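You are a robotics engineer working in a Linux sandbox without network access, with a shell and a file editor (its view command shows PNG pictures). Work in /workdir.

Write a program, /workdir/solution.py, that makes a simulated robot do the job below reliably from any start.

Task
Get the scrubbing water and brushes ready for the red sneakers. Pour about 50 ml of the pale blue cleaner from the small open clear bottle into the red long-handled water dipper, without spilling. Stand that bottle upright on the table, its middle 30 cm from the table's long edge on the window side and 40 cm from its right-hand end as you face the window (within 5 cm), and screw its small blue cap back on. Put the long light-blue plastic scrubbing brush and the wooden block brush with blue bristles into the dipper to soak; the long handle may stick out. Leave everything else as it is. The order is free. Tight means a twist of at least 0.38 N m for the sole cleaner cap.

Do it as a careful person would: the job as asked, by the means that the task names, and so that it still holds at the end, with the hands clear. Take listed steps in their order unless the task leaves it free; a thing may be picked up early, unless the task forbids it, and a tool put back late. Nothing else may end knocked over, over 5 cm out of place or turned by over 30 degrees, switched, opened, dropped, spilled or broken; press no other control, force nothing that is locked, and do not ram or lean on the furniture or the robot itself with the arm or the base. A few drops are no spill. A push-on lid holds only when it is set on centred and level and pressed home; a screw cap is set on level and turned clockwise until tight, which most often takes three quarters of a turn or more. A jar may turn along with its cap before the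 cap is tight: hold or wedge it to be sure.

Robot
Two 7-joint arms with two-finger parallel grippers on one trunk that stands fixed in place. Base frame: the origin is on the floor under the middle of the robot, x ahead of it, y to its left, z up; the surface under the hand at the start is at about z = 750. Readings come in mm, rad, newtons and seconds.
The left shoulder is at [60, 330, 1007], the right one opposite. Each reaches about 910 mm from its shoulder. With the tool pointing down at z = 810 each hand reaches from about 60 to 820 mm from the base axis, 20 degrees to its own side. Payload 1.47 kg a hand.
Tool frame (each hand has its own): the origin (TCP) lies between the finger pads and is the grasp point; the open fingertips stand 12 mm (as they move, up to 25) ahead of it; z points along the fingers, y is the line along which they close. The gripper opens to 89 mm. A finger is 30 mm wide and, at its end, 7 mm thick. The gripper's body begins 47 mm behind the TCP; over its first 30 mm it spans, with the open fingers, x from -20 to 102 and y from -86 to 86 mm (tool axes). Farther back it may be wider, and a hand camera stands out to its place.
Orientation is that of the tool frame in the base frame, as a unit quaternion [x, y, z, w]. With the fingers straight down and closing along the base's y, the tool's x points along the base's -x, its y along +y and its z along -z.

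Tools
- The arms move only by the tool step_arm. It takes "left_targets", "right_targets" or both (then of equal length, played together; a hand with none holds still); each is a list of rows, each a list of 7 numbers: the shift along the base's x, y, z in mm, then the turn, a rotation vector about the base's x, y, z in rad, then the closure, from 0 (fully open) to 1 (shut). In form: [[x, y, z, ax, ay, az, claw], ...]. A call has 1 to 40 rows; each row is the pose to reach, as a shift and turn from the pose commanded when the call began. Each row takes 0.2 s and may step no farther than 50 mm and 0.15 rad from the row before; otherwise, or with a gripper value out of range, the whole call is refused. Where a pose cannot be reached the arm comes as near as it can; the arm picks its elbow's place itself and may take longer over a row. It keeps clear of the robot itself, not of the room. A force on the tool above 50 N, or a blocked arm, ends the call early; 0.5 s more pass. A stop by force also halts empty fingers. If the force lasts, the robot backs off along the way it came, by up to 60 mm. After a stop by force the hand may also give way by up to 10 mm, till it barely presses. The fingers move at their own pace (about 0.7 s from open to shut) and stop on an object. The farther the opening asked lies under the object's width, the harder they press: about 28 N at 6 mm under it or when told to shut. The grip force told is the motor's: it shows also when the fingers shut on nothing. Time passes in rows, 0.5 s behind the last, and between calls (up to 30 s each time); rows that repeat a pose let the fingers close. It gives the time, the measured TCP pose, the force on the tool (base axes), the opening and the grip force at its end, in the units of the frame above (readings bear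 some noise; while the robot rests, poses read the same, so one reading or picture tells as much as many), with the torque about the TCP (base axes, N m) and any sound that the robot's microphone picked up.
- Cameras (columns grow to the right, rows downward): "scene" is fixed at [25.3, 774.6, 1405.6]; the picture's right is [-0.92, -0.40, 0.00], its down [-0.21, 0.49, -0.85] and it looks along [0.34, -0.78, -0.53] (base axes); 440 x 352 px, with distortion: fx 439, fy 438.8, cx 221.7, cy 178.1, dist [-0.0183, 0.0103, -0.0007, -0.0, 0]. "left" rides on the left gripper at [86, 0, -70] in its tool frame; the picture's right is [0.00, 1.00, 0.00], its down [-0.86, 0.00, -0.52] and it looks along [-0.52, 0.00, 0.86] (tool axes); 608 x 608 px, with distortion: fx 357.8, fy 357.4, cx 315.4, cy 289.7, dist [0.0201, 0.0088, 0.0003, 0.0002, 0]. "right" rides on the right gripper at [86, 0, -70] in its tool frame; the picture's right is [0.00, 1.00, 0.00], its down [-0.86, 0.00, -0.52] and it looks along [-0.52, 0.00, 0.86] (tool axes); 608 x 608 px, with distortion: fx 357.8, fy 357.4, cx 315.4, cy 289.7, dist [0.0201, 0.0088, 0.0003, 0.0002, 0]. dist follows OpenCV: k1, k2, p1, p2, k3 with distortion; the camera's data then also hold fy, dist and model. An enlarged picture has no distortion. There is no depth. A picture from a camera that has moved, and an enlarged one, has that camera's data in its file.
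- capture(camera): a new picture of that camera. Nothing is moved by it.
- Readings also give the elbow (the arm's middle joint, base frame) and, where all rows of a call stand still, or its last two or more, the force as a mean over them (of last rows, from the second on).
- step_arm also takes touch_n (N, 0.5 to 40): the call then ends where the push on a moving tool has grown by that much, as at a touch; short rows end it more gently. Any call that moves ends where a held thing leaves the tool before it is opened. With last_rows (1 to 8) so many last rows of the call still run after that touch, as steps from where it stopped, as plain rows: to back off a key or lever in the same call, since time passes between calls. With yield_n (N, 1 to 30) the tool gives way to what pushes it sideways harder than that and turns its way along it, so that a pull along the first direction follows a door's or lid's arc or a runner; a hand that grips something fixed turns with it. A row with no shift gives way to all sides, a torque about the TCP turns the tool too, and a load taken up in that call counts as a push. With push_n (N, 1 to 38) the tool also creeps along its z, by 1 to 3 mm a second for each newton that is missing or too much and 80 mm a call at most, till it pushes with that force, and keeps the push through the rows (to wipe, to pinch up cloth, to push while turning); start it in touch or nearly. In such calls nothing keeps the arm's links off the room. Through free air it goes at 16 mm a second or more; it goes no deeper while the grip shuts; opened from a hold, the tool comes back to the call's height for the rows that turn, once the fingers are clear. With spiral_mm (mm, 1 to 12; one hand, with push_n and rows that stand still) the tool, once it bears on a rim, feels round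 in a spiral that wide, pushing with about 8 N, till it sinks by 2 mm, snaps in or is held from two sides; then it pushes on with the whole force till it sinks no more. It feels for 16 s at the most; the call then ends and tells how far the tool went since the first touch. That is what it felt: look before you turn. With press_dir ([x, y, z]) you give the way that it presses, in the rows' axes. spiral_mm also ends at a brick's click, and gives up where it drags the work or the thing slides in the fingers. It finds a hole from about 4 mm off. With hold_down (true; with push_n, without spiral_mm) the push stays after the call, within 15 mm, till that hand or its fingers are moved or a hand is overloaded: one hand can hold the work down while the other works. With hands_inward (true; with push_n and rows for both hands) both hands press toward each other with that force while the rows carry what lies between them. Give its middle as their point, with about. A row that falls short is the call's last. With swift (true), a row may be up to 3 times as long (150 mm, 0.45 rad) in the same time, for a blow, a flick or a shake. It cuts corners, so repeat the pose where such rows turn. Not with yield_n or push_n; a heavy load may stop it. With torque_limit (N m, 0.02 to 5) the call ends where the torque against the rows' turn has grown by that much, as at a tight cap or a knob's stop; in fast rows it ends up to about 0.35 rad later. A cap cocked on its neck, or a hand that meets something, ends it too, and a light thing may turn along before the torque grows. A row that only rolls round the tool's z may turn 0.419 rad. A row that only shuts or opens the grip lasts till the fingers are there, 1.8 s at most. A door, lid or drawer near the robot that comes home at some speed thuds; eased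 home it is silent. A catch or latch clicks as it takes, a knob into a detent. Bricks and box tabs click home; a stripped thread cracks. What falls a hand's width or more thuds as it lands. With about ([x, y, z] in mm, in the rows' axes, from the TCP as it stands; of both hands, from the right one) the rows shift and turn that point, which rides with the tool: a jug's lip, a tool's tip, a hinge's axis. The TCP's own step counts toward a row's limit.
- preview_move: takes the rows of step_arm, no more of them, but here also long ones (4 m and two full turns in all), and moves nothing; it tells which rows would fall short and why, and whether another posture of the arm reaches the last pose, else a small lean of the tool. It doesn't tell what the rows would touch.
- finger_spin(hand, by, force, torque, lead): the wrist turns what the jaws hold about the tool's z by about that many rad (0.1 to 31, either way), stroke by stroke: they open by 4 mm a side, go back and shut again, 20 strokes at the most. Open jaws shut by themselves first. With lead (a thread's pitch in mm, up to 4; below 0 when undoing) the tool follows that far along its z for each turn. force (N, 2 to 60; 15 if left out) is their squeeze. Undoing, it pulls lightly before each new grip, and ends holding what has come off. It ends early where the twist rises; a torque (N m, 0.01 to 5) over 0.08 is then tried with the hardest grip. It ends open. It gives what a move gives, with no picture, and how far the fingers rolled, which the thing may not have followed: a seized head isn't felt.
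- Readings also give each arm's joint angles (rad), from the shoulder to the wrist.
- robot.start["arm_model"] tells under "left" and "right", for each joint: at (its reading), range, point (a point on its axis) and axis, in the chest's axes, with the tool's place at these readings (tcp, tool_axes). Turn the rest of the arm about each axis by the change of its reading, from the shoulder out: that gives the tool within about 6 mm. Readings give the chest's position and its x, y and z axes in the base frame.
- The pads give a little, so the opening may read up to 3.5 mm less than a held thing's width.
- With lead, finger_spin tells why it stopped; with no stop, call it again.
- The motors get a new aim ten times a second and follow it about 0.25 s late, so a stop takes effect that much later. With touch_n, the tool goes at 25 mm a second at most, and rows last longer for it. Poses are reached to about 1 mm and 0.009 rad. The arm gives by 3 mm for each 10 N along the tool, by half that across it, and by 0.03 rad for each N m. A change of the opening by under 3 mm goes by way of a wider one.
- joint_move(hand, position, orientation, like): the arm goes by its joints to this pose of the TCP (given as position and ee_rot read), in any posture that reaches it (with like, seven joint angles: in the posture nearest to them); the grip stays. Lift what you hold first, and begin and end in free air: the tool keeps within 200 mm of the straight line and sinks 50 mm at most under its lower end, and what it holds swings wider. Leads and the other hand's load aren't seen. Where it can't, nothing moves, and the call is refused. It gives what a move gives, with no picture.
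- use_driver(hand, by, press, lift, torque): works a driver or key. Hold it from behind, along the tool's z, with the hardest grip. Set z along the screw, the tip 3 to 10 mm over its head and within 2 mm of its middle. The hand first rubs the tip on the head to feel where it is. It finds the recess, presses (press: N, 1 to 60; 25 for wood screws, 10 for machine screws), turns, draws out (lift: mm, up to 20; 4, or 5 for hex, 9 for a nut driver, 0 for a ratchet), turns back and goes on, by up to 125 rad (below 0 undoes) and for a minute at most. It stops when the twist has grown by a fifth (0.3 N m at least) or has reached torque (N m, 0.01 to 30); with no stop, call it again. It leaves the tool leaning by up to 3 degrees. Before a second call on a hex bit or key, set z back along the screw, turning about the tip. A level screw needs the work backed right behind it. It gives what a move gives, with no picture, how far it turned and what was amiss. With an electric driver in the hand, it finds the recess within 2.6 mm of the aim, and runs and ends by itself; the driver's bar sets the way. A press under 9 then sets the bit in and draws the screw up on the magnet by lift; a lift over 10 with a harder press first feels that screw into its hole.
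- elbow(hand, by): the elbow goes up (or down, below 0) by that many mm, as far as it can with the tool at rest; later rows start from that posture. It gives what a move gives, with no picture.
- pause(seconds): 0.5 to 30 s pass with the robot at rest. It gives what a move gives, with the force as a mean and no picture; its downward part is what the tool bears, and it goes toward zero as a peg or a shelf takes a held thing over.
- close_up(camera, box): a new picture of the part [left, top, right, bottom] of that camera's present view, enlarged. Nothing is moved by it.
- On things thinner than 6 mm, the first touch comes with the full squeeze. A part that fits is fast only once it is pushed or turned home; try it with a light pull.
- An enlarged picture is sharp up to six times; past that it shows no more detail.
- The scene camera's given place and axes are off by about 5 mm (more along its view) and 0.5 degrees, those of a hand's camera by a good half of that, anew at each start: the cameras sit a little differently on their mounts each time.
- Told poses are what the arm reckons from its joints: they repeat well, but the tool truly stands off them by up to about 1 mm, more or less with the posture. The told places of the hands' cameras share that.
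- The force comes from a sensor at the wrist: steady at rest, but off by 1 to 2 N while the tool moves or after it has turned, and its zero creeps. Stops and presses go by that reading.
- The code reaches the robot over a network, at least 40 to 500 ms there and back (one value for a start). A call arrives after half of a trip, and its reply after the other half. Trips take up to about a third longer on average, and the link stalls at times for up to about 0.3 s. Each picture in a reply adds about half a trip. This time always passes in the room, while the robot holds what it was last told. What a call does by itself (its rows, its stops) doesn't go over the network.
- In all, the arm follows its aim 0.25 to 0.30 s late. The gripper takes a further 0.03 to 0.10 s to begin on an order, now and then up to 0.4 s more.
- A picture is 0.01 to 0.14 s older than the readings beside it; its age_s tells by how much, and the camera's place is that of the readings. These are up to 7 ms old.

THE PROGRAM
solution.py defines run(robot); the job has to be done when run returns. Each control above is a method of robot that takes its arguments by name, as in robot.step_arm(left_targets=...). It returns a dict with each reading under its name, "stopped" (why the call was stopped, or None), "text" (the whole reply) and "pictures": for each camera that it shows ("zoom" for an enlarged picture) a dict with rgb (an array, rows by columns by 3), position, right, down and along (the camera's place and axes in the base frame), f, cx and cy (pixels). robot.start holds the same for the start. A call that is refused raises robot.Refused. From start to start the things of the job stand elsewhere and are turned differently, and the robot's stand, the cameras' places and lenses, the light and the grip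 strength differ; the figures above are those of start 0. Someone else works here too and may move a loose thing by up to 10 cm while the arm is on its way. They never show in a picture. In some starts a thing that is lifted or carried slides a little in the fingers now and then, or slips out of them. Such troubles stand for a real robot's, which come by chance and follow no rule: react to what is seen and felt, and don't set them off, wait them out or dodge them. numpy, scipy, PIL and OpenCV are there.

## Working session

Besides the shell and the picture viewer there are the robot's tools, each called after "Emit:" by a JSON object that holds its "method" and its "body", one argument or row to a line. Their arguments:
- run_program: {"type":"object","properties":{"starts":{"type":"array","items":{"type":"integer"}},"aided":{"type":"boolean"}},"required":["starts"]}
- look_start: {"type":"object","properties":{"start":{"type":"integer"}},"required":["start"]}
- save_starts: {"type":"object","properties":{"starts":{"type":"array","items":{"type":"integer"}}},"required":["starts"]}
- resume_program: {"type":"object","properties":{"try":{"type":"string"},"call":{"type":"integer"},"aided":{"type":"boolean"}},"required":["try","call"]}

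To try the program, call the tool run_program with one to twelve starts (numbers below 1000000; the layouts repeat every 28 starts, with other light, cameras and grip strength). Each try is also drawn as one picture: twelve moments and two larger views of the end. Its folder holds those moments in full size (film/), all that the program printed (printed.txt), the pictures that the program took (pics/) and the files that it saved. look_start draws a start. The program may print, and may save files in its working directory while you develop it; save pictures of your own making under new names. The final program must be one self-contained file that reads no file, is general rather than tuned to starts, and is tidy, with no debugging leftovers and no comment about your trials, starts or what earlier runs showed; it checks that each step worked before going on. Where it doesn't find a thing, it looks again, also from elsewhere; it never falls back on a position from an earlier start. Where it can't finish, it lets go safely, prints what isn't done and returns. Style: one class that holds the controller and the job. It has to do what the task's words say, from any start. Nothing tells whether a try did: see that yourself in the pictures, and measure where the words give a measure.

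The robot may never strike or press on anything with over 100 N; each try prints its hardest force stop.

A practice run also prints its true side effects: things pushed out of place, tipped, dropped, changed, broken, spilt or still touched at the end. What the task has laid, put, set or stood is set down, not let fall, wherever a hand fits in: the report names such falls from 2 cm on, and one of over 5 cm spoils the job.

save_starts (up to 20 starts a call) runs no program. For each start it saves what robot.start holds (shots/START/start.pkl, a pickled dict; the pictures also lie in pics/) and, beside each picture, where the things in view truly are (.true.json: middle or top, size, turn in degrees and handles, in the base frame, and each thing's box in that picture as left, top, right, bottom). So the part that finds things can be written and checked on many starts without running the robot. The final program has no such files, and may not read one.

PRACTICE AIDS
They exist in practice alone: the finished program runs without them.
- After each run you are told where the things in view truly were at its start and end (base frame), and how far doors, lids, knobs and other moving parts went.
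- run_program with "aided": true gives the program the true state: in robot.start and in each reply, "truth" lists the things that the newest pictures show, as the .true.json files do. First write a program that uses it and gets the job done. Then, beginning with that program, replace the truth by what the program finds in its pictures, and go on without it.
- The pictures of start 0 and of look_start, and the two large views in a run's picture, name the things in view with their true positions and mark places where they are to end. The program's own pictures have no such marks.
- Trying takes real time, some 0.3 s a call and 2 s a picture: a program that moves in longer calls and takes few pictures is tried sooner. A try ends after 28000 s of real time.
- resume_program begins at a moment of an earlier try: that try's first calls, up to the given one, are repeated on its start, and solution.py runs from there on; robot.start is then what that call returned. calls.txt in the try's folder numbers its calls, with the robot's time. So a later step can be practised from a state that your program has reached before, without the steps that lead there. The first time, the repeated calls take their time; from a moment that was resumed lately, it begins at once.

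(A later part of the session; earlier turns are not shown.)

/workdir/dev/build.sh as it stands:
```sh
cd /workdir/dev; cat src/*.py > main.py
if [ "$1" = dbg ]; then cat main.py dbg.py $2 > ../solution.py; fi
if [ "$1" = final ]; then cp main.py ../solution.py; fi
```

Emit:
{"method": "run_program", "body": {
  "starts": [138,139,140,141,142,143,144,145,146,147,148,149]
}}

```text
start 138: the program ran to its end; ended at 280 s after 160 calls; force stops 0; side effects: none; picture: runs/033_start138/film.png
truly, at the start (base frame, mm): sole cleaner bottle middle [671.0, -139.0, 808.0], turned -96.0 degrees; red water dipper middle [318.0, -41.0, 812.0], turned -125.0 degrees; right table top top [556.0, -380.0, 750.0], turned -90.0 degrees; blue scrubbing brush middle [339.0, 197.0, 765.0], turned -111.0 degrees; blue-bristled block brush middle [245.0, 120.0, 771.0], turned -90.0 degrees; soap pump middle [449.0, 102.0, 912.0], slid to -0.0 (shut 0.0, open 10.0); pump top middle [448.0, 106.0, 823.0], turned -90.0 degrees; white spray cap middle [539.0, 68.0, 867.0], turned -102.0 degrees; white cleaner spray button middle [542.0, 111.0, 856.0], slid to -0.0 (shut 0.0, open 4.0); sole cleaner cap middle [470.0, -230.0, 757.0], turned -90.0 degrees; clear spray cap middle [542.0, 111.0, 848.0], turned -90.0 degrees; soap pump bottle middle [448.0, 106.0, 813.0], turned -90.0 degrees; phone middle [346.0, -352.0, 755.0], turned -95.0 degrees; waterproofing spray can middle [539.0, 68.0, 805.0], turned -102.0 degrees; white cleaner spray middle [542.0, 111.0, 798.0], turned -90.0 degrees
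truly, at the end (base frame, mm): sole cleaner bottle middle [608.0, -211.0, 808.0], turned -106.0 degrees; red water dipper middle [318.0, -41.0, 812.0], turned -125.0 degrees; right table top top [556.0, -380.0, 750.0], turned -90.0 degrees; blue scrubbing brush middle [326.0, 39.0, 868.0], turned 125.0 degrees; blue-bristled block brush middle [370.0, 35.0, 817.0], turned 144.0 degrees; soap pump middle [449.0, 102.0, 912.0], slid to -0.0 (shut 0.0, open 10.0); pump top middle [448.0, 106.0, 823.0], turned -90.0 degrees; glass jar middle [615.0, -415.0, 836.0], turned -90.0 degrees; sole cleaner cap middle [608.0, -211.0, 862.0], turned -170.0 degrees; small spray bottle trigger middle [789.0, -521.0, 930.0], turned to -0.0 degrees (shut 0.0, open 20.0); white spray cap middle [539.0, 68.0, 867.0], turned -102.0 degrees; soap pump bottle middle [448.0, 106.0, 813.0], turned -90.0 degrees; white cleaner spray button middle [542.0, 111.0, 856.0], slid to -0.0 (shut 0.0, open 4.0); clear spray cap middle [542.0, 111.0, 848.0], turned -90.0 degrees; waterproofing spray can middle [539.0, 68.0, 805.0], turned -102.0 degrees; white cleaner spray middle [542.0, 111.0, 798.0], turned -90.0 degrees
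truly, parts that move: soap pump slides from 0 (shut) to 10 (open) mm: -0 at the start, -0 to -0 on the way, -0 at the end; white cleaner spray button slides from 0 (shut) to 4 (open) mm: -0 at the start, -0 to -0 on the way, -0 at the end; small spray bottle trigger turns from 0 (shut) to 20 (open) degrees: -0 at the start, -0 to -0 on the way, -0 at the end
Poured about 51 ml of the cleaner.
The cap is tight after 353 degrees.
The block brush is in the dipper.
The long brush is in the dipper.
The job is done.

start 139: the program ran to its end; ended at 280 s after 160 calls; force stops 0; side effects: none; picture: runs/033_start139/film.png
truly, at the start (base frame, mm): sole cleaner bottle middle [542.0, -132.0, 808.0], turned 7.0 degrees; red water dipper middle [318.0, -41.0, 812.0], turned -125.0 degrees; right table top top [556.0, -380.0, 750.0], turned -90.0 degrees; blue scrubbing brush middle [339.0, 197.0, 765.0], turned -111.0 degrees; blue-bristled block brush middle [245.0, 120.0, 771.0], turned -90.0 degrees; soap pump middle [449.0, 102.0, 912.0], slid to -0.0 (shut 0.0, open 10.0); pump top middle [448.0, 106.0, 823.0], turned -90.0 degrees; white spray cap middle [539.0, 68.0, 867.0], turned -102.0 degrees; white cleaner spray button middle [542.0, 111.0, 856.0], slid to -0.0 (shut 0.0, open 4.0); clear spray cap middle [542.0, 111.0, 848.0], turned -90.0 degrees; soap pump bottle middle [448.0, 106.0, 813.0], turned -90.0 degrees; sole cleaner cap middle [470.0, -230.0, 757.0], turned -90.0 degrees; phone middle [346.0, -352.0, 755.0], turned -95.0 degrees; waterproofing spray can middle [539.0, 68.0, 805.0], turned -102.0 degrees; white cleaner spray middle [542.0, 111.0, 798.0], turned -90.0 degrees; right red sneaker middle [485.0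, 353.0, 801.0], turned -41.0 degrees
truly, at the end (base frame, mm): sole cleaner bottle middle [603.0, -217.0, 808.0], turned -17.0 degrees; red water dipper middle [318.0, -41.0, 812.0], turned -125.0 degrees; right table top top [556.0, -380.0, 750.0], turned -90.0 degrees; blue scrubbing brush middle [340.0, 54.0, 869.0], turned 135.0 degrees; blue-bristled block brush middle [335.0, -1.0, 819.0], turned 126.0 degrees; soap pump middle [449.0, 102.0, 912.0], slid to -0.0 (shut 0.0, open 10.0); pump top middle [448.0, 106.0, 823.0], turned -90.0 degrees; glass jar middle [615.0, -415.0, 836.0], turned -90.0 degrees; sole cleaner cap middle [603.0, -217.0, 862.0], turned -167.0 degrees; small spray bottle trigger middle [789.0, -521.0, 930.0], turned to -0.0 degrees (shut 0.0, open 20.0); white spray cap middle [539.0, 68.0, 867.0], turned -102.0 degrees; soap pump bottle middle [448.0, 106.0, 813.0], turned -90.0 degrees; white cleaner spray button middle [542.0, 111.0, 856.0], slid to -0.0 (shut 0.0, open 4.0); clear spray cap middle [542.0, 111.0, 848.0], turned -90.0 degrees; waterproofing spray can middle [539.0, 68.0, 805.0], turned -102.0 degrees; white cleaner spray middle [542.0, 111.0, 798.0], turned -90.0 degrees
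truly, parts that move: soap pump slides from 0 (shut) to 10 (open) mm: -0 at the start, -0 to -0 on the way, -0 at the end; white cleaner spray button slides from 0 (shut) to 4 (open) mm: -0 at the start, -0 to -0 on the way, -0 at the end; small spray bottle trigger turns from 0 (shut) to 20 (open) degrees: -0 at the start, -0 to -0 on the way, -0 at the end
Poured about 49 ml of the cleaner.
The cap is tight after 353 degrees.
The block brush is in the dipper.
The long brush is in the dipper.
The job is done.

start 140: the program ran to its end; ended at 315 s after 160 calls; force stops 0; side effects: none; picture: runs/033_start140/film.png
truly, at the start (base frame, mm): sole cleaner bottle middle [637.0, -106.0, 808.0], turned 133.0 degrees; red water dipper middle [368.0, -41.0, 812.0], turned -125.0 degrees; right table top top [606.0, -380.0, 750.0], turned -90.0 degrees; blue scrubbing brush middle [389.0, 197.0, 765.0], turned -111.0 degrees; blue-bristled block brush middle [295.0, 120.0, 771.0], turned -90.0 degrees; soap pump middle [499.0, 102.0, 912.0], slid to -0.0 (shut 0.0, open 10.0); pump top middle [498.0, 106.0, 823.0], turned -90.0 degrees; white spray cap middle [589.0, 68.0, 867.0], turned -102.0 degrees; soap pump bottle middle [498.0, 106.0, 813.0], turned -90.0 degrees; white cleaner spray button middle [592.0, 111.0, 856.0], slid to -0.0 (shut 0.0, open 4.0); clear spray cap middle [592.0, 111.0, 848.0], turned -90.0 degrees; waterproofing spray can middle [589.0, 68.0, 805.0], turned -102.0 degrees; white cleaner spray middle [592.0, 111.0, 798.0], turned -90.0 degrees; right red sneaker middle [535.0, 353.0, 801.0], turned -41.0 degrees
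truly, at the end (base frame, mm): sole cleaner bottle middle [657.0, -216.0, 808.0], turned 105.0 degrees; red water dipper middle [369.0, -42.0, 812.0], turned -125.0 degrees; right table top top [606.0, -380.0, 750.0], turned -90.0 degrees; blue scrubbing brush middle [363.0, 25.0, 871.0], turned 137.0 degrees; blue-bristled block brush middle [415.0, 29.0, 820.0], turned 154.0 degrees; soap pump middle [499.0, 102.0, 912.0], slid to -0.0 (shut 0.0, open 10.0); pump top middle [498.0, 106.0, 823.0], turned -90.0 degrees; glass jar middle [665.0, -415.0, 836.0], turned -90.0 degrees; sole cleaner cap middle [657.0, -216.0, 862.0], turned -164.0 degrees; small spray bottle trigger middle [839.0, -521.0, 930.0], turned to -0.0 degrees (shut 0.0, open 20.0); white spray cap middle [589.0, 68.0, 867.0], turned -102.0 degrees; soap pump bottle middle [498.0, 106.0, 813.0], turned -90.0 degrees; white cleaner spray button middle [592.0, 111.0, 856.0], slid to -0.0 (shut 0.0, open 4.0); clear spray cap middle [592.0, 111.0, 848.0], turned -90.0 degrees; waterproofing spray can middle [589.0, 68.0, 805.0], turned -102.0 degrees; white cleaner spray middle [592.0, 111.0, 798.0], turned -90.0 degrees
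truly, parts that move: soap pump slides from 0 (shut) to 10 (open) mm: -0 at the start, -0 to -0 on the way, -0 at the end; white cleaner spray button slides from 0 (shut) to 4 (open) mm: -0 at the start, -0 to -0 on the way, -0 at the end; small spray bottle trigger turns from 0 (shut) to 20 (open) degrees: -0 at the start, -0 to -0 on the way, -0 at the end
Poured about 51 ml of the cleaner.
The cap is tight after 352 degrees.
The block brush is in the dipper.
The long brush is in the dipper.
The job is done.

start 141: the program ran to its end; ended at 293 s after 169 calls; force stops 0; side effects: none; picture: runs/033_start141/film.png
truly, at the start (base frame, mm): sole cleaner bottle middle [509.0, -139.0, 808.0], turned 142.0 degrees; red water dipper middle [318.0, -41.0, 812.0], turned -125.0 degrees; right table top top [556.0, -380.0, 750.0], turned -90.0 degrees; blue scrubbing brush middle [339.0, 197.0, 765.0], turned -111.0 degrees; blue-bristled block brush middle [245.0, 120.0, 771.0], turned -90.0 degrees; soap pump middle [449.0, 102.0, 912.0], slid to -0.0 (shut 0.0, open 10.0); pump top middle [448.0, 106.0, 823.0], turned -90.0 degrees; white spray cap middle [539.0, 68.0, 867.0], turned -102.0 degrees; white cleaner spray button middle [542.0, 111.0, 856.0], slid to -0.0 (shut 0.0, open 4.0); clear spray cap middle [542.0, 111.0, 848.0], turned -90.0 degrees; soap pump bottle middle [448.0, 106.0, 813.0], turned -90.0 degrees; sole cleaner cap middle [470.0, -230.0, 757.0], turned -90.0 degrees; phone middle [346.0, -352.0, 755.0], turned -95.0 degrees; waterproofing spray can middle [539.0, 68.0, 805.0], turned -102.0 degrees; glass jar middle [615.0, -415.0, 836.0], turned -90.0 degrees; white cleaner spray middle [542.0, 111.0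, 798.0], turned -90.0 degrees
truly, at the end (base frame, mm): sole cleaner bottle middle [607.0, -219.0, 808.0], turned 104.0 degrees; red water dipper middle [319.0, -42.0, 812.0], turned -124.0 degrees; right table top top [556.0, -380.0, 750.0], turned -90.0 degrees; blue scrubbing brush middle [314.0, 33.0, 872.0], turned 128.0 degrees; blue-bristled block brush middle [367.0, 28.0, 820.0], turned 142.0 degrees; soap pump middle [449.0, 102.0, 912.0], slid to -0.0 (shut 0.0, open 10.0); pump top middle [448.0, 106.0, 823.0], turned -90.0 degrees; glass jar middle [615.0, -415.0, 836.0], turned -90.0 degrees; sole cleaner cap middle [607.0, -219.0, 862.0], turned -165.0 degrees; small spray bottle trigger middle [789.0, -521.0, 930.0], turned to -0.0 degrees (shut 0.0, open 20.0); white spray cap middle [539.0, 68.0, 867.0], turned -102.0 degrees; soap pump bottle middle [448.0, 106.0, 813.0], turned -90.0 degrees; white cleaner spray button middle [542.0, 111.0, 856.0], slid to -0.0 (shut 0.0, open 4.0); clear spray cap middle [542.0, 111.0, 848.0], turned -90.0 degrees; waterproofing spray can middle [539.0, 68.0, 805.0], turned -102.0 degrees; white cleaner spray middle [542.0, 111.0, 798.0], turned -90.0 degrees
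truly, parts that move: soap pump slides from 0 (shut) to 10 (open) mm: -0 at the start, -0 to -0 on the way, -0 at the end; white cleaner spray button slides from 0 (shut) to 4 (open) mm: -0 at the start, -0 to -0 on the way, -0 at the end; small spray bottle trigger turns from 0 (shut) to 20 (open) degrees: -0 at the start, -0 to -0 on the way, -0 at the end
Poured about 50 ml of the cleaner.
The cap is tight after 352 degrees.
The block brush is in the dipper.
The long brush is in the dipper.
The job is done.

start 142: the program ran to its end; ended at 301 s after 160 calls; force stops 0; side effects: none; picture: runs/033_start142/film.png
truly, at the start (base frame, mm): sole cleaner bottle middle [640.0, -82.0, 808.0], turned 104.0 degrees; red water dipper middle [368.0, 9.0, 812.0], turned -125.0 degrees; right table top top [606.0, -330.0, 750.0], turned -90.0 degrees; blue scrubbing brush middle [389.0, 247.0, 765.0], turned -111.0 degrees; blue-bristled block brush middle [295.0, 170.0, 771.0], turned -90.0 degrees; soap pump middle [499.0, 152.0, 912.0], slid to -0.0 (shut 0.0, open 10.0); pump top middle [498.0, 156.0, 823.0], turned -90.0 degrees; white spray cap middle [589.0, 118.0, 867.0], turned -102.0 degrees; soap pump bottle middle [498.0, 156.0, 813.0], turned -90.0 degrees; white cleaner spray button middle [592.0, 161.0, 856.0], slid to -0.0 (shut 0.0, open 4.0); clear spray cap middle [592.0, 161.0, 848.0], turned -90.0 degrees; sole cleaner cap middle [520.0, -180.0, 757.0], turned -90.0 degrees; phone middle [396.0, -302.0, 755.0], turned -95.0 degrees; waterproofing spray can middle [589.0, 118.0, 805.0], turned -102.0 degrees; white cleaner spray middle [592.0, 161.0, 798.0], turned -90.0 degrees; right red sneaker middle [535.0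, 403.0, 801.0], turned -41.0 degrees
truly, at the end (base frame, mm): sole cleaner bottle middle [658.0, -169.0, 808.0], turned 94.0 degrees; red water dipper middle [368.0, 10.0, 812.0], turned -125.0 degrees; right table top top [606.0, -330.0, 750.0], turned -90.0 degrees; blue scrubbing brush middle [366.0, 88.0, 872.0], turned 121.0 degrees; blue-bristled block brush middle [417.0, 80.0, 821.0], turned 149.0 degrees; soap pump middle [499.0, 152.0, 912.0], slid to -0.0 (shut 0.0, open 10.0); pump top middle [498.0, 156.0, 823.0], turned -90.0 degrees; glass jar middle [665.0, -365.0, 836.0], turned -90.0 degrees; small spray bottle trigger middle [839.0, -471.0, 930.0], turned to -0.0 degrees (shut 0.0, open 20.0); sole cleaner cap middle [658.0, -169.0, 862.0], turned -179.0 degrees; white spray cap middle [589.0, 118.0, 867.0], turned -102.0 degrees; soap pump bottle middle [498.0, 156.0, 813.0], turned -90.0 degrees; white cleaner spray button middle [592.0, 161.0, 856.0], slid to -0.0 (shut 0.0, open 4.0); clear spray cap middle [592.0, 161.0, 848.0], turned -90.0 degrees; waterproofing spray can middle [589.0, 118.0, 805.0], turned -102.0 degrees; white cleaner spray middle [592.0, 161.0, 798.0], turned -90.0 degrees
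truly, parts that move: soap pump slides from 0 (shut) to 10 (open) mm: -0 at the start, -0 to -0 on the way, -0 at the end; white cleaner spray button slides from 0 (shut) to 4 (open) mm: -0 at the start, -0 to -0 on the way, -0 at the end; small spray bottle trigger turns from 0 (shut) to 20 (open) degrees: -0 at the start, -0 to -0 on the way, -0 at the end
Poured about 51 ml of the cleaner.
The cap is tight after 354 degrees.
The block brush is in the dipper.
The long brush is in the dipper.
The job is done.

start 143: the program ran to its end; ended at 425 s after 245 calls; force stops 0; side effects: none; picture: runs/033_start143/film.png
truly, at the start (base frame, mm): sole cleaner bottle middle [570.0, -102.0, 808.0], turned 153.0 degrees; red water dipper middle [318.0, 9.0, 812.0], turned -125.0 degrees; right table top top [556.0, -330.0, 750.0], turned -90.0 degrees; blue scrubbing brush middle [339.0, 247.0, 765.0], turned -111.0 degrees; blue-bristled block brush middle [245.0, 170.0, 771.0], turned -90.0 degrees; soap pump middle [449.0, 152.0, 912.0], slid to -0.0 (shut 0.0, open 10.0); pump top middle [448.0, 156.0, 823.0], turned -90.0 degrees; sole cleaner cap middle [470.0, -180.0, 757.0], turned -90.0 degrees; glass jar middle [615.0, -365.0, 836.0], turned -90.0 degrees; white spray cap middle [539.0, 118.0, 867.0], turned -102.0 degrees; phone middle [346.0, -302.0, 755.0], turned -95.0 degrees; white cleaner spray button middle [542.0, 161.0, 856.0], slid to -0.0 (shut 0.0, open 4.0); clear spray cap middle [542.0, 161.0, 848.0], turned -90.0 degrees; soap pump bottle middle [448.0, 156.0, 813.0], turned -90.0 degrees; waterproofing spray can middle [539.0, 118.0, 805.0], turned -102.0 degrees; white cleaner spray middle [542.0, 161.0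, 798.0], turned -90.0 degrees
truly, at the end (base frame, mm): sole cleaner bottle middle [608.0, -172.0, 808.0], turned 119.0 degrees; red water dipper middle [318.0, 9.0, 812.0], turned -125.0 degrees; right table top top [556.0, -330.0, 750.0], turned -90.0 degrees; blue scrubbing brush middle [313.0, 81.0, 873.0], turned 131.0 degrees; blue-bristled block brush middle [367.0, 80.0, 818.0], turned 148.0 degrees; soap pump middle [449.0, 152.0, 912.0], slid to -0.0 (shut 0.0, open 10.0); pump top middle [448.0, 156.0, 823.0], turned -90.0 degrees; glass jar middle [615.0, -365.0, 836.0], turned -90.0 degrees; small spray bottle trigger middle [789.0, -471.0, 930.0], turned to -0.0 degrees (shut 0.0, open 20.0); sole cleaner cap middle [608.0, -172.0, 862.0], turned 180.0 degrees; white spray cap middle [539.0, 118.0, 867.0], turned -102.0 degrees; soap pump bottle middle [448.0, 156.0, 813.0], turned -90.0 degrees; white cleaner spray button middle [542.0, 161.0, 856.0], slid to -0.0 (shut 0.0, open 4.0); clear spray cap middle [542.0, 161.0, 848.0], turned -90.0 degrees; waterproofing spray can middle [539.0, 118.0, 805.0], turned -102.0 degrees; white cleaner spray middle [542.0, 161.0, 798.0], turned -90.0 degrees
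truly, parts that move: soap pump slides from 0 (shut) to 10 (open) mm: -0 at the start, -0 to -0 on the way, -0 at the end; white cleaner spray button slides from 0 (shut) to 4 (open) mm: -0 at the start, -0 to -0 on the way, -0 at the end; small spray bottle trigger turns from 0 (shut) to 20 (open) degrees: -0 at the start, -0 to -0 on the way, -0 at the end
Mishap: the bottle met nothing to stand on.
Mishap: the bottle slipped out of the right hand.
Poured about 49 ml of the cleaner.
The cap is tight after 353 degrees.
The block brush is in the dipper.
The long brush is in the dipper.
The job is done.

start 144: the program ran to its end; ended at 306 s after 178 calls; force stops 0; side effects: none; picture: runs/033_start144/film.png
truly, at the start (base frame, mm): sole cleaner bottle middle [638.0, -64.0, 808.0], turned -115.0 degrees; red water dipper middle [368.0, 9.0, 812.0], turned -125.0 degrees; right table top top [606.0, -330.0, 750.0], turned -90.0 degrees; blue scrubbing brush middle [389.0, 247.0, 765.0], turned -111.0 degrees; blue-bristled block brush middle [295.0, 170.0, 771.0], turned -90.0 degrees; soap pump middle [499.0, 152.0, 912.0], slid to -0.0 (shut 0.0, open 10.0); pump top middle [498.0, 156.0, 823.0], turned -90.0 degrees; sole cleaner cap middle [520.0, -180.0, 757.0], turned -90.0 degrees; white spray cap middle [589.0, 118.0, 867.0], turned -102.0 degrees; phone middle [396.0, -302.0, 755.0], turned -95.0 degrees; soap pump bottle middle [498.0, 156.0, 813.0], turned -90.0 degrees; white cleaner spray button middle [592.0, 161.0, 856.0], slid to -0.0 (shut 0.0, open 4.0); clear spray cap middle [592.0, 161.0, 848.0], turned -90.0 degrees; waterproofing spray can middle [589.0, 118.0, 805.0], turned -102.0 degrees
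truly, at the end (base frame, mm): sole cleaner bottle middle [653.0, -168.0, 808.0], turned -134.0 degrees; red water dipper middle [368.0, 9.0, 812.0], turned -125.0 degrees; right table top top [606.0, -330.0, 750.0], turned -90.0 degrees; blue scrubbing brush middle [367.0, 91.0, 872.0], turned 116.0 degrees; blue-bristled block brush middle [418.0, 77.0, 820.0], turned 134.0 degrees; soap pump middle [499.0, 152.0, 912.0], slid to -0.0 (shut 0.0, open 10.0); pump top middle [498.0, 156.0, 823.0], turned -90.0 degrees; glass jar middle [665.0, -365.0, 836.0], turned -90.0 degrees; sole cleaner cap middle [653.0, -168.0, 862.0], turned -176.0 degrees; small spray bottle trigger middle [839.0, -471.0, 930.0], turned to -0.0 degrees (shut 0.0, open 20.0); white spray cap middle [589.0, 118.0, 867.0], turned -102.0 degrees; soap pump bottle middle [498.0, 156.0, 813.0], turned -90.0 degrees; white cleaner spray button middle [592.0, 161.0, 856.0], slid to -0.0 (shut 0.0, open 4.0); clear spray cap middle [592.0, 161.0, 848.0], turned -90.0 degrees; waterproofing spray can middle [589.0, 118.0, 805.0], turned -102.0 degrees; white cleaner spray middle [592.0, 161.0, 798.0], turned -90.0 degrees
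truly, parts that move: soap pump slides from 0 (shut) to 10 (open) mm: -0 at the start, -0 to -0 on the way, -0 at the end; white cleaner spray button slides from 0 (shut) to 4 (open) mm: -0 at the start, -0 to -0 on the way, -0 at the end; small spray bottle trigger turns from 0 (shut) to 20 (open) degrees: -0 at the start, -0 to -0 on the way, -0 at the end
Poured about 51 ml of the cleaner.
The cap is tight after 353 degrees.
The block brush is in the dipper.
The long brush is in the dipper.
The job is done.

start 145: the program ran to its end; ended at 274 s after 160 calls; force stops 0; side effects: none; picture: runs/033_start145/film.png
truly, at the start (base frame, mm): sole cleaner bottle middle [632.0, -69.0, 808.0], turned 128.0 degrees; red water dipper middle [368.0, 9.0, 812.0], turned -125.0 degrees; right table top top [606.0, -330.0, 750.0], turned -90.0 degrees; blue scrubbing brush middle [389.0, 247.0, 765.0], turned -111.0 degrees; blue-bristled block brush middle [295.0, 170.0, 771.0], turned -90.0 degrees; soap pump middle [499.0, 152.0, 912.0], slid to -0.0 (shut 0.0, open 10.0); pump top middle [498.0, 156.0, 823.0], turned -90.0 degrees; white spray cap middle [589.0, 118.0, 867.0], turned -102.0 degrees; soap pump bottle middle [498.0, 156.0, 813.0], turned -90.0 degrees; white cleaner spray button middle [592.0, 161.0, 856.0], slid to -0.0 (shut 0.0, open 4.0); clear spray cap middle [592.0, 161.0, 848.0], turned -90.0 degrees; waterproofing spray can middle [589.0, 118.0, 805.0], turned -102.0 degrees; white cleaner spray middle [592.0, 161.0, 798.0], turned -90.0 degrees; right red sneaker middle [535.0, 403.0, 801.0], turned -41.0 degrees
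truly, at the end (base frame, mm): sole cleaner bottle middle [653.0, -169.0, 808.0], turned 117.0 degrees; red water dipper middle [368.0, 9.0, 812.0], turned -125.0 degrees; right table top top [606.0, -330.0, 750.0], turned -90.0 degrees; blue scrubbing brush middle [370.0, 93.0, 871.0], turned 114.0 degrees; blue-bristled block brush middle [417.0, 79.0, 820.0], turned 140.0 degrees; soap pump middle [499.0, 152.0, 912.0], slid to -0.0 (shut 0.0, open 10.0); pump top middle [498.0, 156.0, 823.0], turned -90.0 degrees; glass jar middle [665.0, -365.0, 836.0], turned -90.0 degrees; sole cleaner cap middle [653.0, -169.0, 862.0], turned -178.0 degrees; small spray bottle trigger middle [839.0, -471.0, 930.0], turned to -0.0 degrees (shut 0.0, open 20.0); white spray cap middle [589.0, 118.0, 867.0], turned -102.0 degrees; soap pump bottle middle [498.0, 156.0, 813.0], turned -90.0 degrees; white cleaner spray button middle [592.0, 161.0, 856.0], slid to -0.0 (shut 0.0, open 4.0); clear spray cap middle [592.0, 161.0, 848.0], turned -90.0 degrees; waterproofing spray can middle [589.0, 118.0, 805.0], turned -102.0 degrees; white cleaner spray middle [592.0, 161.0, 798.0], turned -90.0 degrees
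truly, parts that move: soap pump slides from 0 (shut) to 10 (open) mm: -0 at the start, -0 to -0 on the way, -0 at the end; white cleaner spray button slides from 0 (shut) to 4 (open) mm: -0 at the start, -0 to -0 on the way, -0 at the end; small spray bottle trigger turns from 0 (shut) to 20 (open) degrees: -0 at the start, -0 to -0 on the way, -0 at the end
Poured about 51 ml of the cleaner.
The cap is tight after 353 degrees.
The block brush is in the dipper.
The long brush is in the dipper.
The job is done.

start 146: the program ran to its end; ended at 282 s after 160 calls; force stops 0; side effects: none; picture: runs/033_start146/film.png
truly, at the start (base frame, mm): sole cleaner bottle middle [571.0, -190.0, 808.0], turned 136.0 degrees; red water dipper middle [318.0, -91.0, 812.0], turned -125.0 degrees; right table top top [556.0, -430.0, 750.0], turned -90.0 degrees; blue scrubbing brush middle [339.0, 147.0, 765.0], turned -111.0 degrees; blue-bristled block brush middle [245.0, 70.0, 771.0], turned -90.0 degrees; soap pump middle [449.0, 52.0, 912.0], slid to -0.0 (shut 0.0, open 10.0); pump top middle [448.0, 56.0, 823.0], turned -90.0 degrees; white spray cap middle [539.0, 18.0, 867.0], turned -102.0 degrees; white cleaner spray button middle [542.0, 61.0, 856.0], slid to -0.0 (shut 0.0, open 4.0); clear spray cap middle [542.0, 61.0, 848.0], turned -90.0 degrees; soap pump bottle middle [448.0, 56.0, 813.0], turned -90.0 degrees; waterproofing spray can middle [539.0, 18.0, 805.0], turned -102.0 degrees; white cleaner spray middle [542.0, 61.0, 798.0], turned -90.0 degrees; sole cleaner cap middle [470.0, -280.0, 757.0], turned -90.0 degrees; right red sneaker middle [485.0, 303.0, 801.0], turned -41.0 degrees; phone middle [346.0, -402.0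, 755.0], turned -95.0 degrees
truly, at the end (base frame, mm): sole cleaner bottle middle [615.0, -261.0, 808.0], turned 104.0 degrees; red water dipper middle [319.0, -91.0, 812.0], turned -125.0 degrees; right table top top [556.0, -430.0, 750.0], turned -90.0 degrees; blue scrubbing brush middle [318.0, -7.0, 873.0], turned 114.0 degrees; blue-bristled block brush middle [372.0, -25.0, 819.0], turned 124.0 degrees; soap pump middle [449.0, 52.0, 912.0], slid to -0.0 (shut 0.0, open 10.0); pump top middle [448.0, 56.0, 823.0], turned -90.0 degrees; glass jar middle [615.0, -465.0, 836.0], turned -90.0 degrees; small spray bottle trigger middle [789.0, -571.0, 930.0], turned to -0.0 degrees (shut 0.0, open 20.0); sole cleaner cap middle [615.0, -261.0, 862.0], turned -171.0 degrees; white spray cap middle [539.0, 18.0, 867.0], turned -102.0 degrees; soap pump bottle middle [448.0, 56.0, 813.0], turned -90.0 degrees; white cleaner spray button middle [542.0, 61.0, 856.0], slid to -0.0 (shut 0.0, open 4.0); clear spray cap middle [542.0, 61.0, 848.0], turned -90.0 degrees; waterproofing spray can middle [539.0, 18.0, 805.0], turned -102.0 degrees; white cleaner spray middle [542.0, 61.0, 798.0], turned -90.0 degrees
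truly, parts that move: soap pump slides from 0 (shut) to 10 (open) mm: -0 at the start, -0 to -0 on the way, -0 at the end; white cleaner spray button slides from 0 (shut) to 4 (open) mm: -0 at the start, -0 to -0 on the way, -0 at the end; small spray bottle trigger turns from 0 (shut) to 20 (open) degrees: -0 at the start, -0 to -0 on the way, -0 at the end
Poured about 50 ml of the cleaner.
The cap is tight after 353 degrees.
The block brush is in the dipper.
The long brush is in the dipper.
The job is done.

start 147: the program ran to its end; ended at 286 s after 160 calls; force stops 0; side effects: none; picture: runs/033_start147/film.png
truly, at the start (base frame, mm): sole cleaner bottle middle [553.0, -195.0, 808.0], turned -138.0 degrees; red water dipper middle [318.0, -91.0, 812.0], turned -125.0 degrees; right table top top [556.0, -430.0, 750.0], turned -90.0 degrees; blue scrubbing brush middle [339.0, 147.0, 765.0], turned -111.0 degrees; blue-bristled block brush middle [245.0, 70.0, 771.0], turned -90.0 degrees; soap pump middle [449.0, 52.0, 912.0], slid to -0.0 (shut 0.0, open 10.0); pump top middle [448.0, 56.0, 823.0], turned -90.0 degrees; white spray cap middle [539.0, 18.0, 867.0], turned -102.0 degrees; white cleaner spray button middle [542.0, 61.0, 856.0], slid to -0.0 (shut 0.0, open 4.0); clear spray cap middle [542.0, 61.0, 848.0], turned -90.0 degrees; soap pump bottle middle [448.0, 56.0, 813.0], turned -90.0 degrees; phone middle [346.0, -402.0, 755.0], turned -95.0 degrees; sole cleaner cap middle [470.0, -280.0, 757.0], turned -90.0 degrees; waterproofing spray can middle [539.0, 18.0, 805.0], turned -102.0 degrees; white cleaner spray middle [542.0, 61.0, 798.0], turned -90.0 degrees; right red sneaker middle [485.0, 303.0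, 801.0], turned -41.0 degrees
truly, at the end (base frame, mm): sole cleaner bottle middle [606.0, -269.0, 808.0], turned -156.0 degrees; red water dipper middle [318.0, -91.0, 812.0], turned -125.0 degrees; right table top top [556.0, -430.0, 750.0], turned -90.0 degrees; blue scrubbing brush middle [329.0, 3.0, 871.0], turned 99.0 degrees; blue-bristled block brush middle [372.0, -27.0, 820.0], turned 116.0 degrees; soap pump middle [449.0, 52.0, 912.0], slid to -0.0 (shut 0.0, open 10.0); pump top middle [448.0, 56.0, 823.0], turned -90.0 degrees; glass jar middle [615.0, -465.0, 836.0], turned -90.0 degrees; sole cleaner cap middle [606.0, -269.0, 862.0], turned -169.0 degrees; small spray bottle trigger middle [789.0, -571.0, 930.0], turned to -0.0 degrees (shut 0.0, open 20.0); white spray cap middle [539.0, 18.0, 867.0], turned -102.0 degrees; soap pump bottle middle [448.0, 56.0, 813.0], turned -90.0 degrees; white cleaner spray button middle [542.0, 61.0, 856.0], slid to -0.0 (shut 0.0, open 4.0); clear spray cap middle [542.0, 61.0, 848.0], turned -90.0 degrees; waterproofing spray can middle [539.0, 18.0, 805.0], turned -102.0 degrees; white cleaner spray middle [542.0, 61.0, 798.0], turned -90.0 degrees
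truly, parts that move: soap pump slides from 0 (shut) to 10 (open) mm: -0 at the start, -0 to -0 on the way, -0 at the end; white cleaner spray button slides from 0 (shut) to 4 (open) mm: -0 at the start, -0 to -0 on the way, -0 at the end; small spray bottle trigger turns from 0 (shut) to 20 (open) degrees: -0 at the start, -0 to -0 on the way, -0 at the end
Poured about 52 ml of the cleaner.
The cap is tight after 353 degrees.
The block brush is in the dipper.
The long brush is in the dipper.
The job is done.

start 148: the program ran to its end; ended at 325 s after 189 calls; force stops 1, the hardest at 50 N; side effects: none; picture: runs/033_start148/film.png
truly, at the start (base frame, mm): sole cleaner bottle middle [541.0, -196.0, 808.0], turned 49.0 degrees; red water dipper middle [318.0, -91.0, 812.0], turned -125.0 degrees; right table top top [556.0, -430.0, 750.0], turned -90.0 degrees; blue scrubbing brush middle [339.0, 147.0, 765.0], turned -111.0 degrees; blue-bristled block brush middle [245.0, 70.0, 771.0], turned -90.0 degrees; soap pump middle [449.0, 52.0, 912.0], slid to -0.0 (shut 0.0, open 10.0); pump top middle [448.0, 56.0, 823.0], turned -90.0 degrees; white spray cap middle [539.0, 18.0, 867.0], turned -102.0 degrees; white cleaner spray button middle [542.0, 61.0, 856.0], slid to -0.0 (shut 0.0, open 4.0); clear spray cap middle [542.0, 61.0, 848.0], turned -90.0 degrees; soap pump bottle middle [448.0, 56.0, 813.0], turned -90.0 degrees; waterproofing spray can middle [539.0, 18.0, 805.0], turned -102.0 degrees; white cleaner spray middle [542.0, 61.0, 798.0], turned -90.0 degrees; right red sneaker middle [485.0, 303.0, 801.0], turned -41.0 degrees; phone middle [346.0, -402.0, 755.0], turned -95.0 degrees; sole cleaner cap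 middle [470.0, -280.0, 757.0], turned -90.0 degrees
truly, at the end (base frame, mm): sole cleaner bottle middle [604.0, -267.0, 808.0], turned 16.0 degrees; red water dipper middle [318.0, -91.0, 812.0], turned -125.0 degrees; right table top top [556.0, -430.0, 750.0], turned -90.0 degrees; blue scrubbing brush middle [332.0, 4.0, 872.0], turned 95.0 degrees; blue-bristled block brush middle [372.0, -26.0, 822.0], turned 123.0 degrees; soap pump middle [449.0, 52.0, 912.0], slid to -0.0 (shut 0.0, open 10.0); pump top middle [448.0, 56.0, 823.0], turned -90.0 degrees; glass jar middle [615.0, -465.0, 836.0], turned -90.0 degrees; sole cleaner cap middle [604.0, -267.0, 862.0], turned -173.0 degrees; small spray bottle trigger middle [789.0, -571.0, 930.0], turned to -0.0 degrees (shut 0.0, open 20.0); white spray cap middle [539.0, 18.0, 867.0], turned -102.0 degrees; soap pump bottle middle [448.0, 56.0, 813.0], turned -90.0 degrees; white cleaner spray button middle [542.0, 61.0, 856.0], slid to -0.0 (shut 0.0, open 4.0); clear spray cap middle [542.0, 61.0, 848.0], turned -90.0 degrees; waterproofing spray can middle [539.0, 18.0, 805.0], turned -102.0 degrees; white cleaner spray middle [542.0, 61.0, 798.0], turned -90.0 degrees
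truly, parts that move: soap pump slides from 0 (shut) to 10 (open) mm: -0 at the start, -0 to -0 on the way, -0 at the end; white cleaner spray button slides from 0 (shut) to 4 (open) mm: -0 at the start, -0 to -0 on the way, -0 at the end; small spray bottle trigger turns from 0 (shut) to 20 (open) degrees: -0 at the start, -0 to -0 on the way, -0 at the end
Poured about 50 ml of the cleaner.
Mishap: stopped in row 5 (left hand): the force on the tool passed its limit at 50 N (the readings are from after the stop); the commanded pose is now the measured one.
The cap is tight after 354 degrees.
The block brush is in the dipper.
The long brush is in the dipper.
The job is done.

start 149: the program ran to its end; ended at 282 s after 160 calls; force stops 0; side effects: none; picture: runs/033_start149/film.png
truly, at the start (base frame, mm): sole cleaner bottle middle [555.0, -139.0, 808.0], turned -14.0 degrees; red water dipper middle [368.0, -41.0, 812.0], turned -125.0 degrees; right table top top [606.0, -380.0, 750.0], turned -90.0 degrees; blue scrubbing brush middle [389.0, 197.0, 765.0], turned -111.0 degrees; blue-bristled block brush middle [295.0, 120.0, 771.0], turned -90.0 degrees; soap pump middle [499.0, 102.0, 912.0], slid to -0.0 (shut 0.0, open 10.0); pump top middle [498.0, 106.0, 823.0], turned -90.0 degrees; white spray cap middle [589.0, 68.0, 867.0], turned -102.0 degrees; white cleaner spray button middle [592.0, 111.0, 856.0], slid to -0.0 (shut 0.0, open 4.0); clear spray cap middle [592.0, 111.0, 848.0], turned -90.0 degrees; soap pump bottle middle [498.0, 106.0, 813.0], turned -90.0 degrees
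truly, at the end (base frame, mm): sole cleaner bottle middle [655.0, -215.0, 808.0], turned -56.0 degrees; red water dipper middle [368.0, -41.0, 812.0], turned -125.0 degrees; right table top top [606.0, -380.0, 750.0], turned -90.0 degrees; blue scrubbing brush middle [362.0, -1.0, 872.0], turned 166.0 degrees; blue-bristled block brush middle [408.0, 31.0, 820.0], turned -179.0 degrees; soap pump middle [499.0, 102.0, 912.0], slid to -0.0 (shut 0.0, open 10.0); pump top middle [498.0, 106.0, 823.0], turned -90.0 degrees; glass jar middle [665.0, -415.0, 836.0], turned -90.0 degrees; sole cleaner cap middle [655.0, -215.0, 862.0], turned -165.0 degrees; small spray bottle trigger middle [839.0, -521.0, 930.0], turned to -0.0 degrees (shut 0.0, open 20.0); white spray cap middle [589.0, 68.0, 867.0], turned -102.0 degrees; soap pump bottle middle [498.0, 106.0, 813.0], turned -90.0 degrees; white cleaner spray button middle [592.0, 111.0, 856.0], slid to -0.0 (shut 0.0, open 4.0); clear spray cap middle [592.0, 111.0, 848.0], turned -90.0 degrees; waterproofing spray can middle [589.0, 68.0, 805.0], turned -102.0 degrees; white cleaner spray middle [592.0, 111.0, 798.0], turned -90.0 degrees
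truly, parts that move: soap pump slides from 0 (shut) to 10 (open) mm: -0 at the start, -0 to -0 on the way, -0 at the end; white cleaner spray button slides from 0 (shut) to 4 (open) mm: -0 at the start, -0 to -0 on the way, -0 at the end; small spray bottle trigger turns from 0 (shut) to 20 (open) degrees: -0 at the start, -0 to -0 on the way, -0 at the end
Poured about 50 ml of the cleaner.
The cap is tight after 352 degrees.
The block brush is in the dipper.
The long brush is in the dipper.
The job is done.
```

View /workdir/runs/033_start148/film.png

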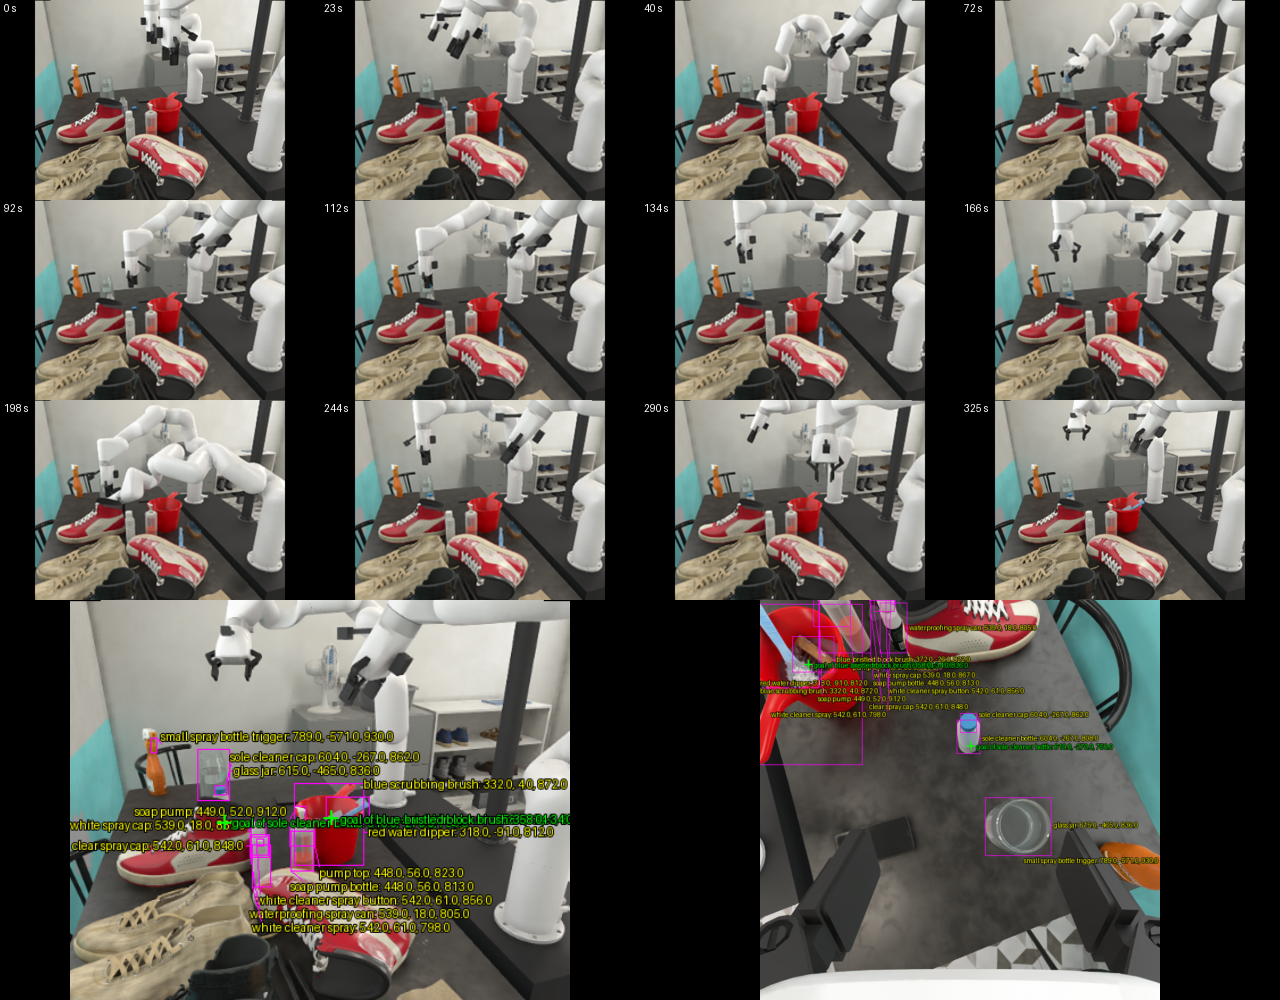

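```bash
cd /workdir/runs/033_start148; ls; ls pics | grep png | tr '\n' ' '; echo; sed -n 55,125p calls.txt | cut -c1-220
```

```text
calls.txt
film
film.png
pics
printed.txt
solution.py
000_left.png 000_right.png 000_scene.png 003_right.png 006_right.png 008_right.png 011_left.png 014_left.png 016_left.png 019_left.png 024_right.png 026_right.png 030_right.png 033_right.png 036_right.png 037_left.png 040_left.png 047_right.png 049_right.png 052_right.png 055_right.png 059_right.png 064_right.png 066_right.png 075_right.png 078_right.png 081_right.png 082_right.png 087_right.png 101_right.png 104_right.png 106_right.png 108_left.png 111_left.png 113_left.png 115_right.png 121_right.png 123_right.png 170_right.png 173_left.png 178_left.png 180_left.png 188_left.png 195_left.png 196_left.png 201_left.png 203_left.png 211_left.png 218_left.png 221_right.png 
55 97.4 s step_arm
56 98.4 s step_arm
57 99.4 s step_arm
58 102.4 s step_arm
59 104.0 s step_arm
60 104.1 s capture
61 106.3 s step_arm
62 107.7 s step_arm
63 107.8 s capture
64 111.5 s step_arm
65 111.6 s capture
66 112.7 s capture
67 114.2 s step_arm
68 115.0 s step_arm
69 117.8 s step_arm
70 117.8 s capture
71 121.9 s joint_move
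72 122.0 s preview_move
73 123.0 s step_arm
74 124.9 s step_arm
75 125.9 s step_arm
76 127.5 s step_arm
77 128.7 s step_arm
78 130.2 s step_arm
79 131.3 s step_arm
80 134.2 s joint_move
81 138.6 s joint_move
82 138.7 s capture
83 144.4 s joint_move
84 144.5 s capture
85 147.4 s joint_move
86 147.5 s capture
87 151.7 s joint_move
88 151.7 s capture
89 157.2 s joint_move
90 157.3 s capture
91 160.4 s joint_move
92 160.5 s capture
93 163.8 s joint_move
94 163.9 s capture
95 166.2 s joint_move
96 166.2 s preview_move
97 167.2 s step_arm
98 168.5 s step_arm
99 168.5 s capture
100 171.9 s step_arm
101 172.0 s capture
102 175.6 s joint_move
103 175.6 s preview_move
104 176.7 s step_arm
105 178.3 s step_arm
106 180.5 s step_arm
107 181.7 s step_arm
108 183.5 s step_arm
109 185.3 s step_arm
110 186.3 s step_arm
111 187.5 s step_arm
112 192.3 s step_arm
113 194.2 s step_arm
114 195.0 s step_arm
115 198.0 s step_arm
116 199.0 s step_arm
117 203.7 s step_arm
118 204.7 s step_arm
119 205.5 s step_arm
120 208.5 s step_arm
121 209.5 s step_arm
122 214.2 s step_arm
123 216.0 s step_arm
124 216.8 s step_arm
125 219.8 s step_arm
```

```bash
cd /workdir/dev; cp ../solution.py solution_033.py; cat dbg.py; cat tr.sh; sh build.sh dbg
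```

```text
# ---- development only
import json as _json, time as _time, traceback as _tb
_N={'sole cleaner bottle':'bottle','sole cleaner cap':'cap','red water dipper':'dipper','blue scrubbing brush':'long','blue-bristled block brush':'block'}
_LOG=open('trace.txt','w'); _T={}; _PICS=[]
def _log(*a): _LOG.write(' '.join(str(x) for x in a)+'\n'); _LOG.flush()
def _r(v,n=1): return np.round(np.asarray(v,float),n).tolist()
class _Spy:
    def __init__(s,r): s.r=r; s.start=dict(r.start); s.Refused=r.Refused; s.n=0; s.note(r.start)
    def note(s,o):
        for t in o.get('truth',[]):
            k=_N.get(t['name'],t['name']); p=_T.get(k)
            if 'centre' in t and (k in _N.values() or p) and (not p or np.abs(np.subtract(t['centre'],p['centre'])).max()>(0.5 if k in _N.values() else 3) or t.get('tilt')!=p.get('tilt')): _log('      TRUE',k,t['centre'],'yaw',t.get('yaw'),'tilt',t.get('tilt'),t.get('foot_top_z'))
            _T[k]=t
    def __getattr__(s,name):
        def f(**k):
            import sys
            who=[fr.name for fr in _tb.extract_stack() if fr.name not in('f','g','run','step','<lambda>')][-3:]
            try: o=getattr(s.r,name)(**k)
            except s.r.Refused as e: _log('REFUSED',name,who,e); raise
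            s.n+=1
            h=k.get('hand') or k.get('camera') or ('left' if 'left_targets' in k else 'right')
            extra=[l for l in o['text'].split('\n') if l.strip() and not l.startswith(('left_','right_','chest','t:','left joints','right joints','stopped'))]
            if name in('capture','close_up'):
                _log(s.n,'pic',len(_PICS),h,'/'.join(who)); s.note(o); _PICS.append({k:v for k,v in _T.items() if k in _N.values()})
            elif name=='preview_move': _log(s.n,'preview',o['text'][:200].replace('\n',' '))
            else: _log(s.n,o['t'],'/'.join(who),h[0],o[h+'_position'],'F',o[h+'_ft_force'],'T',o[h+'_ft_torque'],'w',o[h+'_width'],o[h+'_finger_force'],'q',_r(o[h+'_joint angles']),('STOP '+o['stopped'][:110]) if o['stopped'] else '',str(extra)[:300] if extra else '')
            return o
        return f
def _wrap(name,show,obj=None):
    f=getattr(obj,name) if obj else globals()[name]
    def g(*a,**k):
        t=_time.process_time(); o=f(*a,**k); _log('    ',name,show(o,*a),'(%.1fs)'%(_time.process_time()-t)); return o
    setattr(obj,name,g) if obj else globals().__setitem__(name,g)
def _th(t): return t and {k:_r(v,2 if k=='share' else 1) for k,v in t.items()}
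_wrap('see_slide',lambda o,*a:(a[1],_r(o[0]),_r(o[1],2)))
_wrap('see_level',lambda o,*a:o)
_wrap('rate_routes',lambda o,*a:(_r(np.sort(o[0])[:4]),_r(o[1][o[0].argmin()])))
_wrap('choose',lambda o,*a:_r(o),Job)
_wrap('still_there',lambda o,s,n,*a:(n,o,_th(s.things.get(n))),Job)
_wrap('survey',lambda o,s,*a:({n:_th(t) for n,t in s.things.items()},s.goal is not None and _r(s.goal)),Job)
_wrap('centre_on_bottle',lambda o,s,*a:_th(s.things['bottle']),Job)
_wrap('see_soaking',lambda o,*a:(a[1],_th(o)))
_wrap('feel_rim',lambda o,s,*a:_r(o,2),Job)
_print=print
def print(*a): _log('  PRINT',*a); _print(*a)
_run=run
def run(robot):
    try: _run(_Spy(robot))
    except Exception: _log(_tb.format_exc()); print(_tb.format_exc()[-300:])
    _json.dump(_PICS,open('log.json','w'))
# tr.sh run from to
sed 's/, /,/g; s/<module>\///; s/\.0\([],]\)/\1/g; s/stopped in row/row/; s/ hand): the /) /' /workdir/runs/$1/trace.txt | grep -v "preview every\| pic " | awk -v a=$2 -v b=$3 '/^[0-9]/{n=$1} n>=a&&n<=b' | cut -c1-${4:-190}
```

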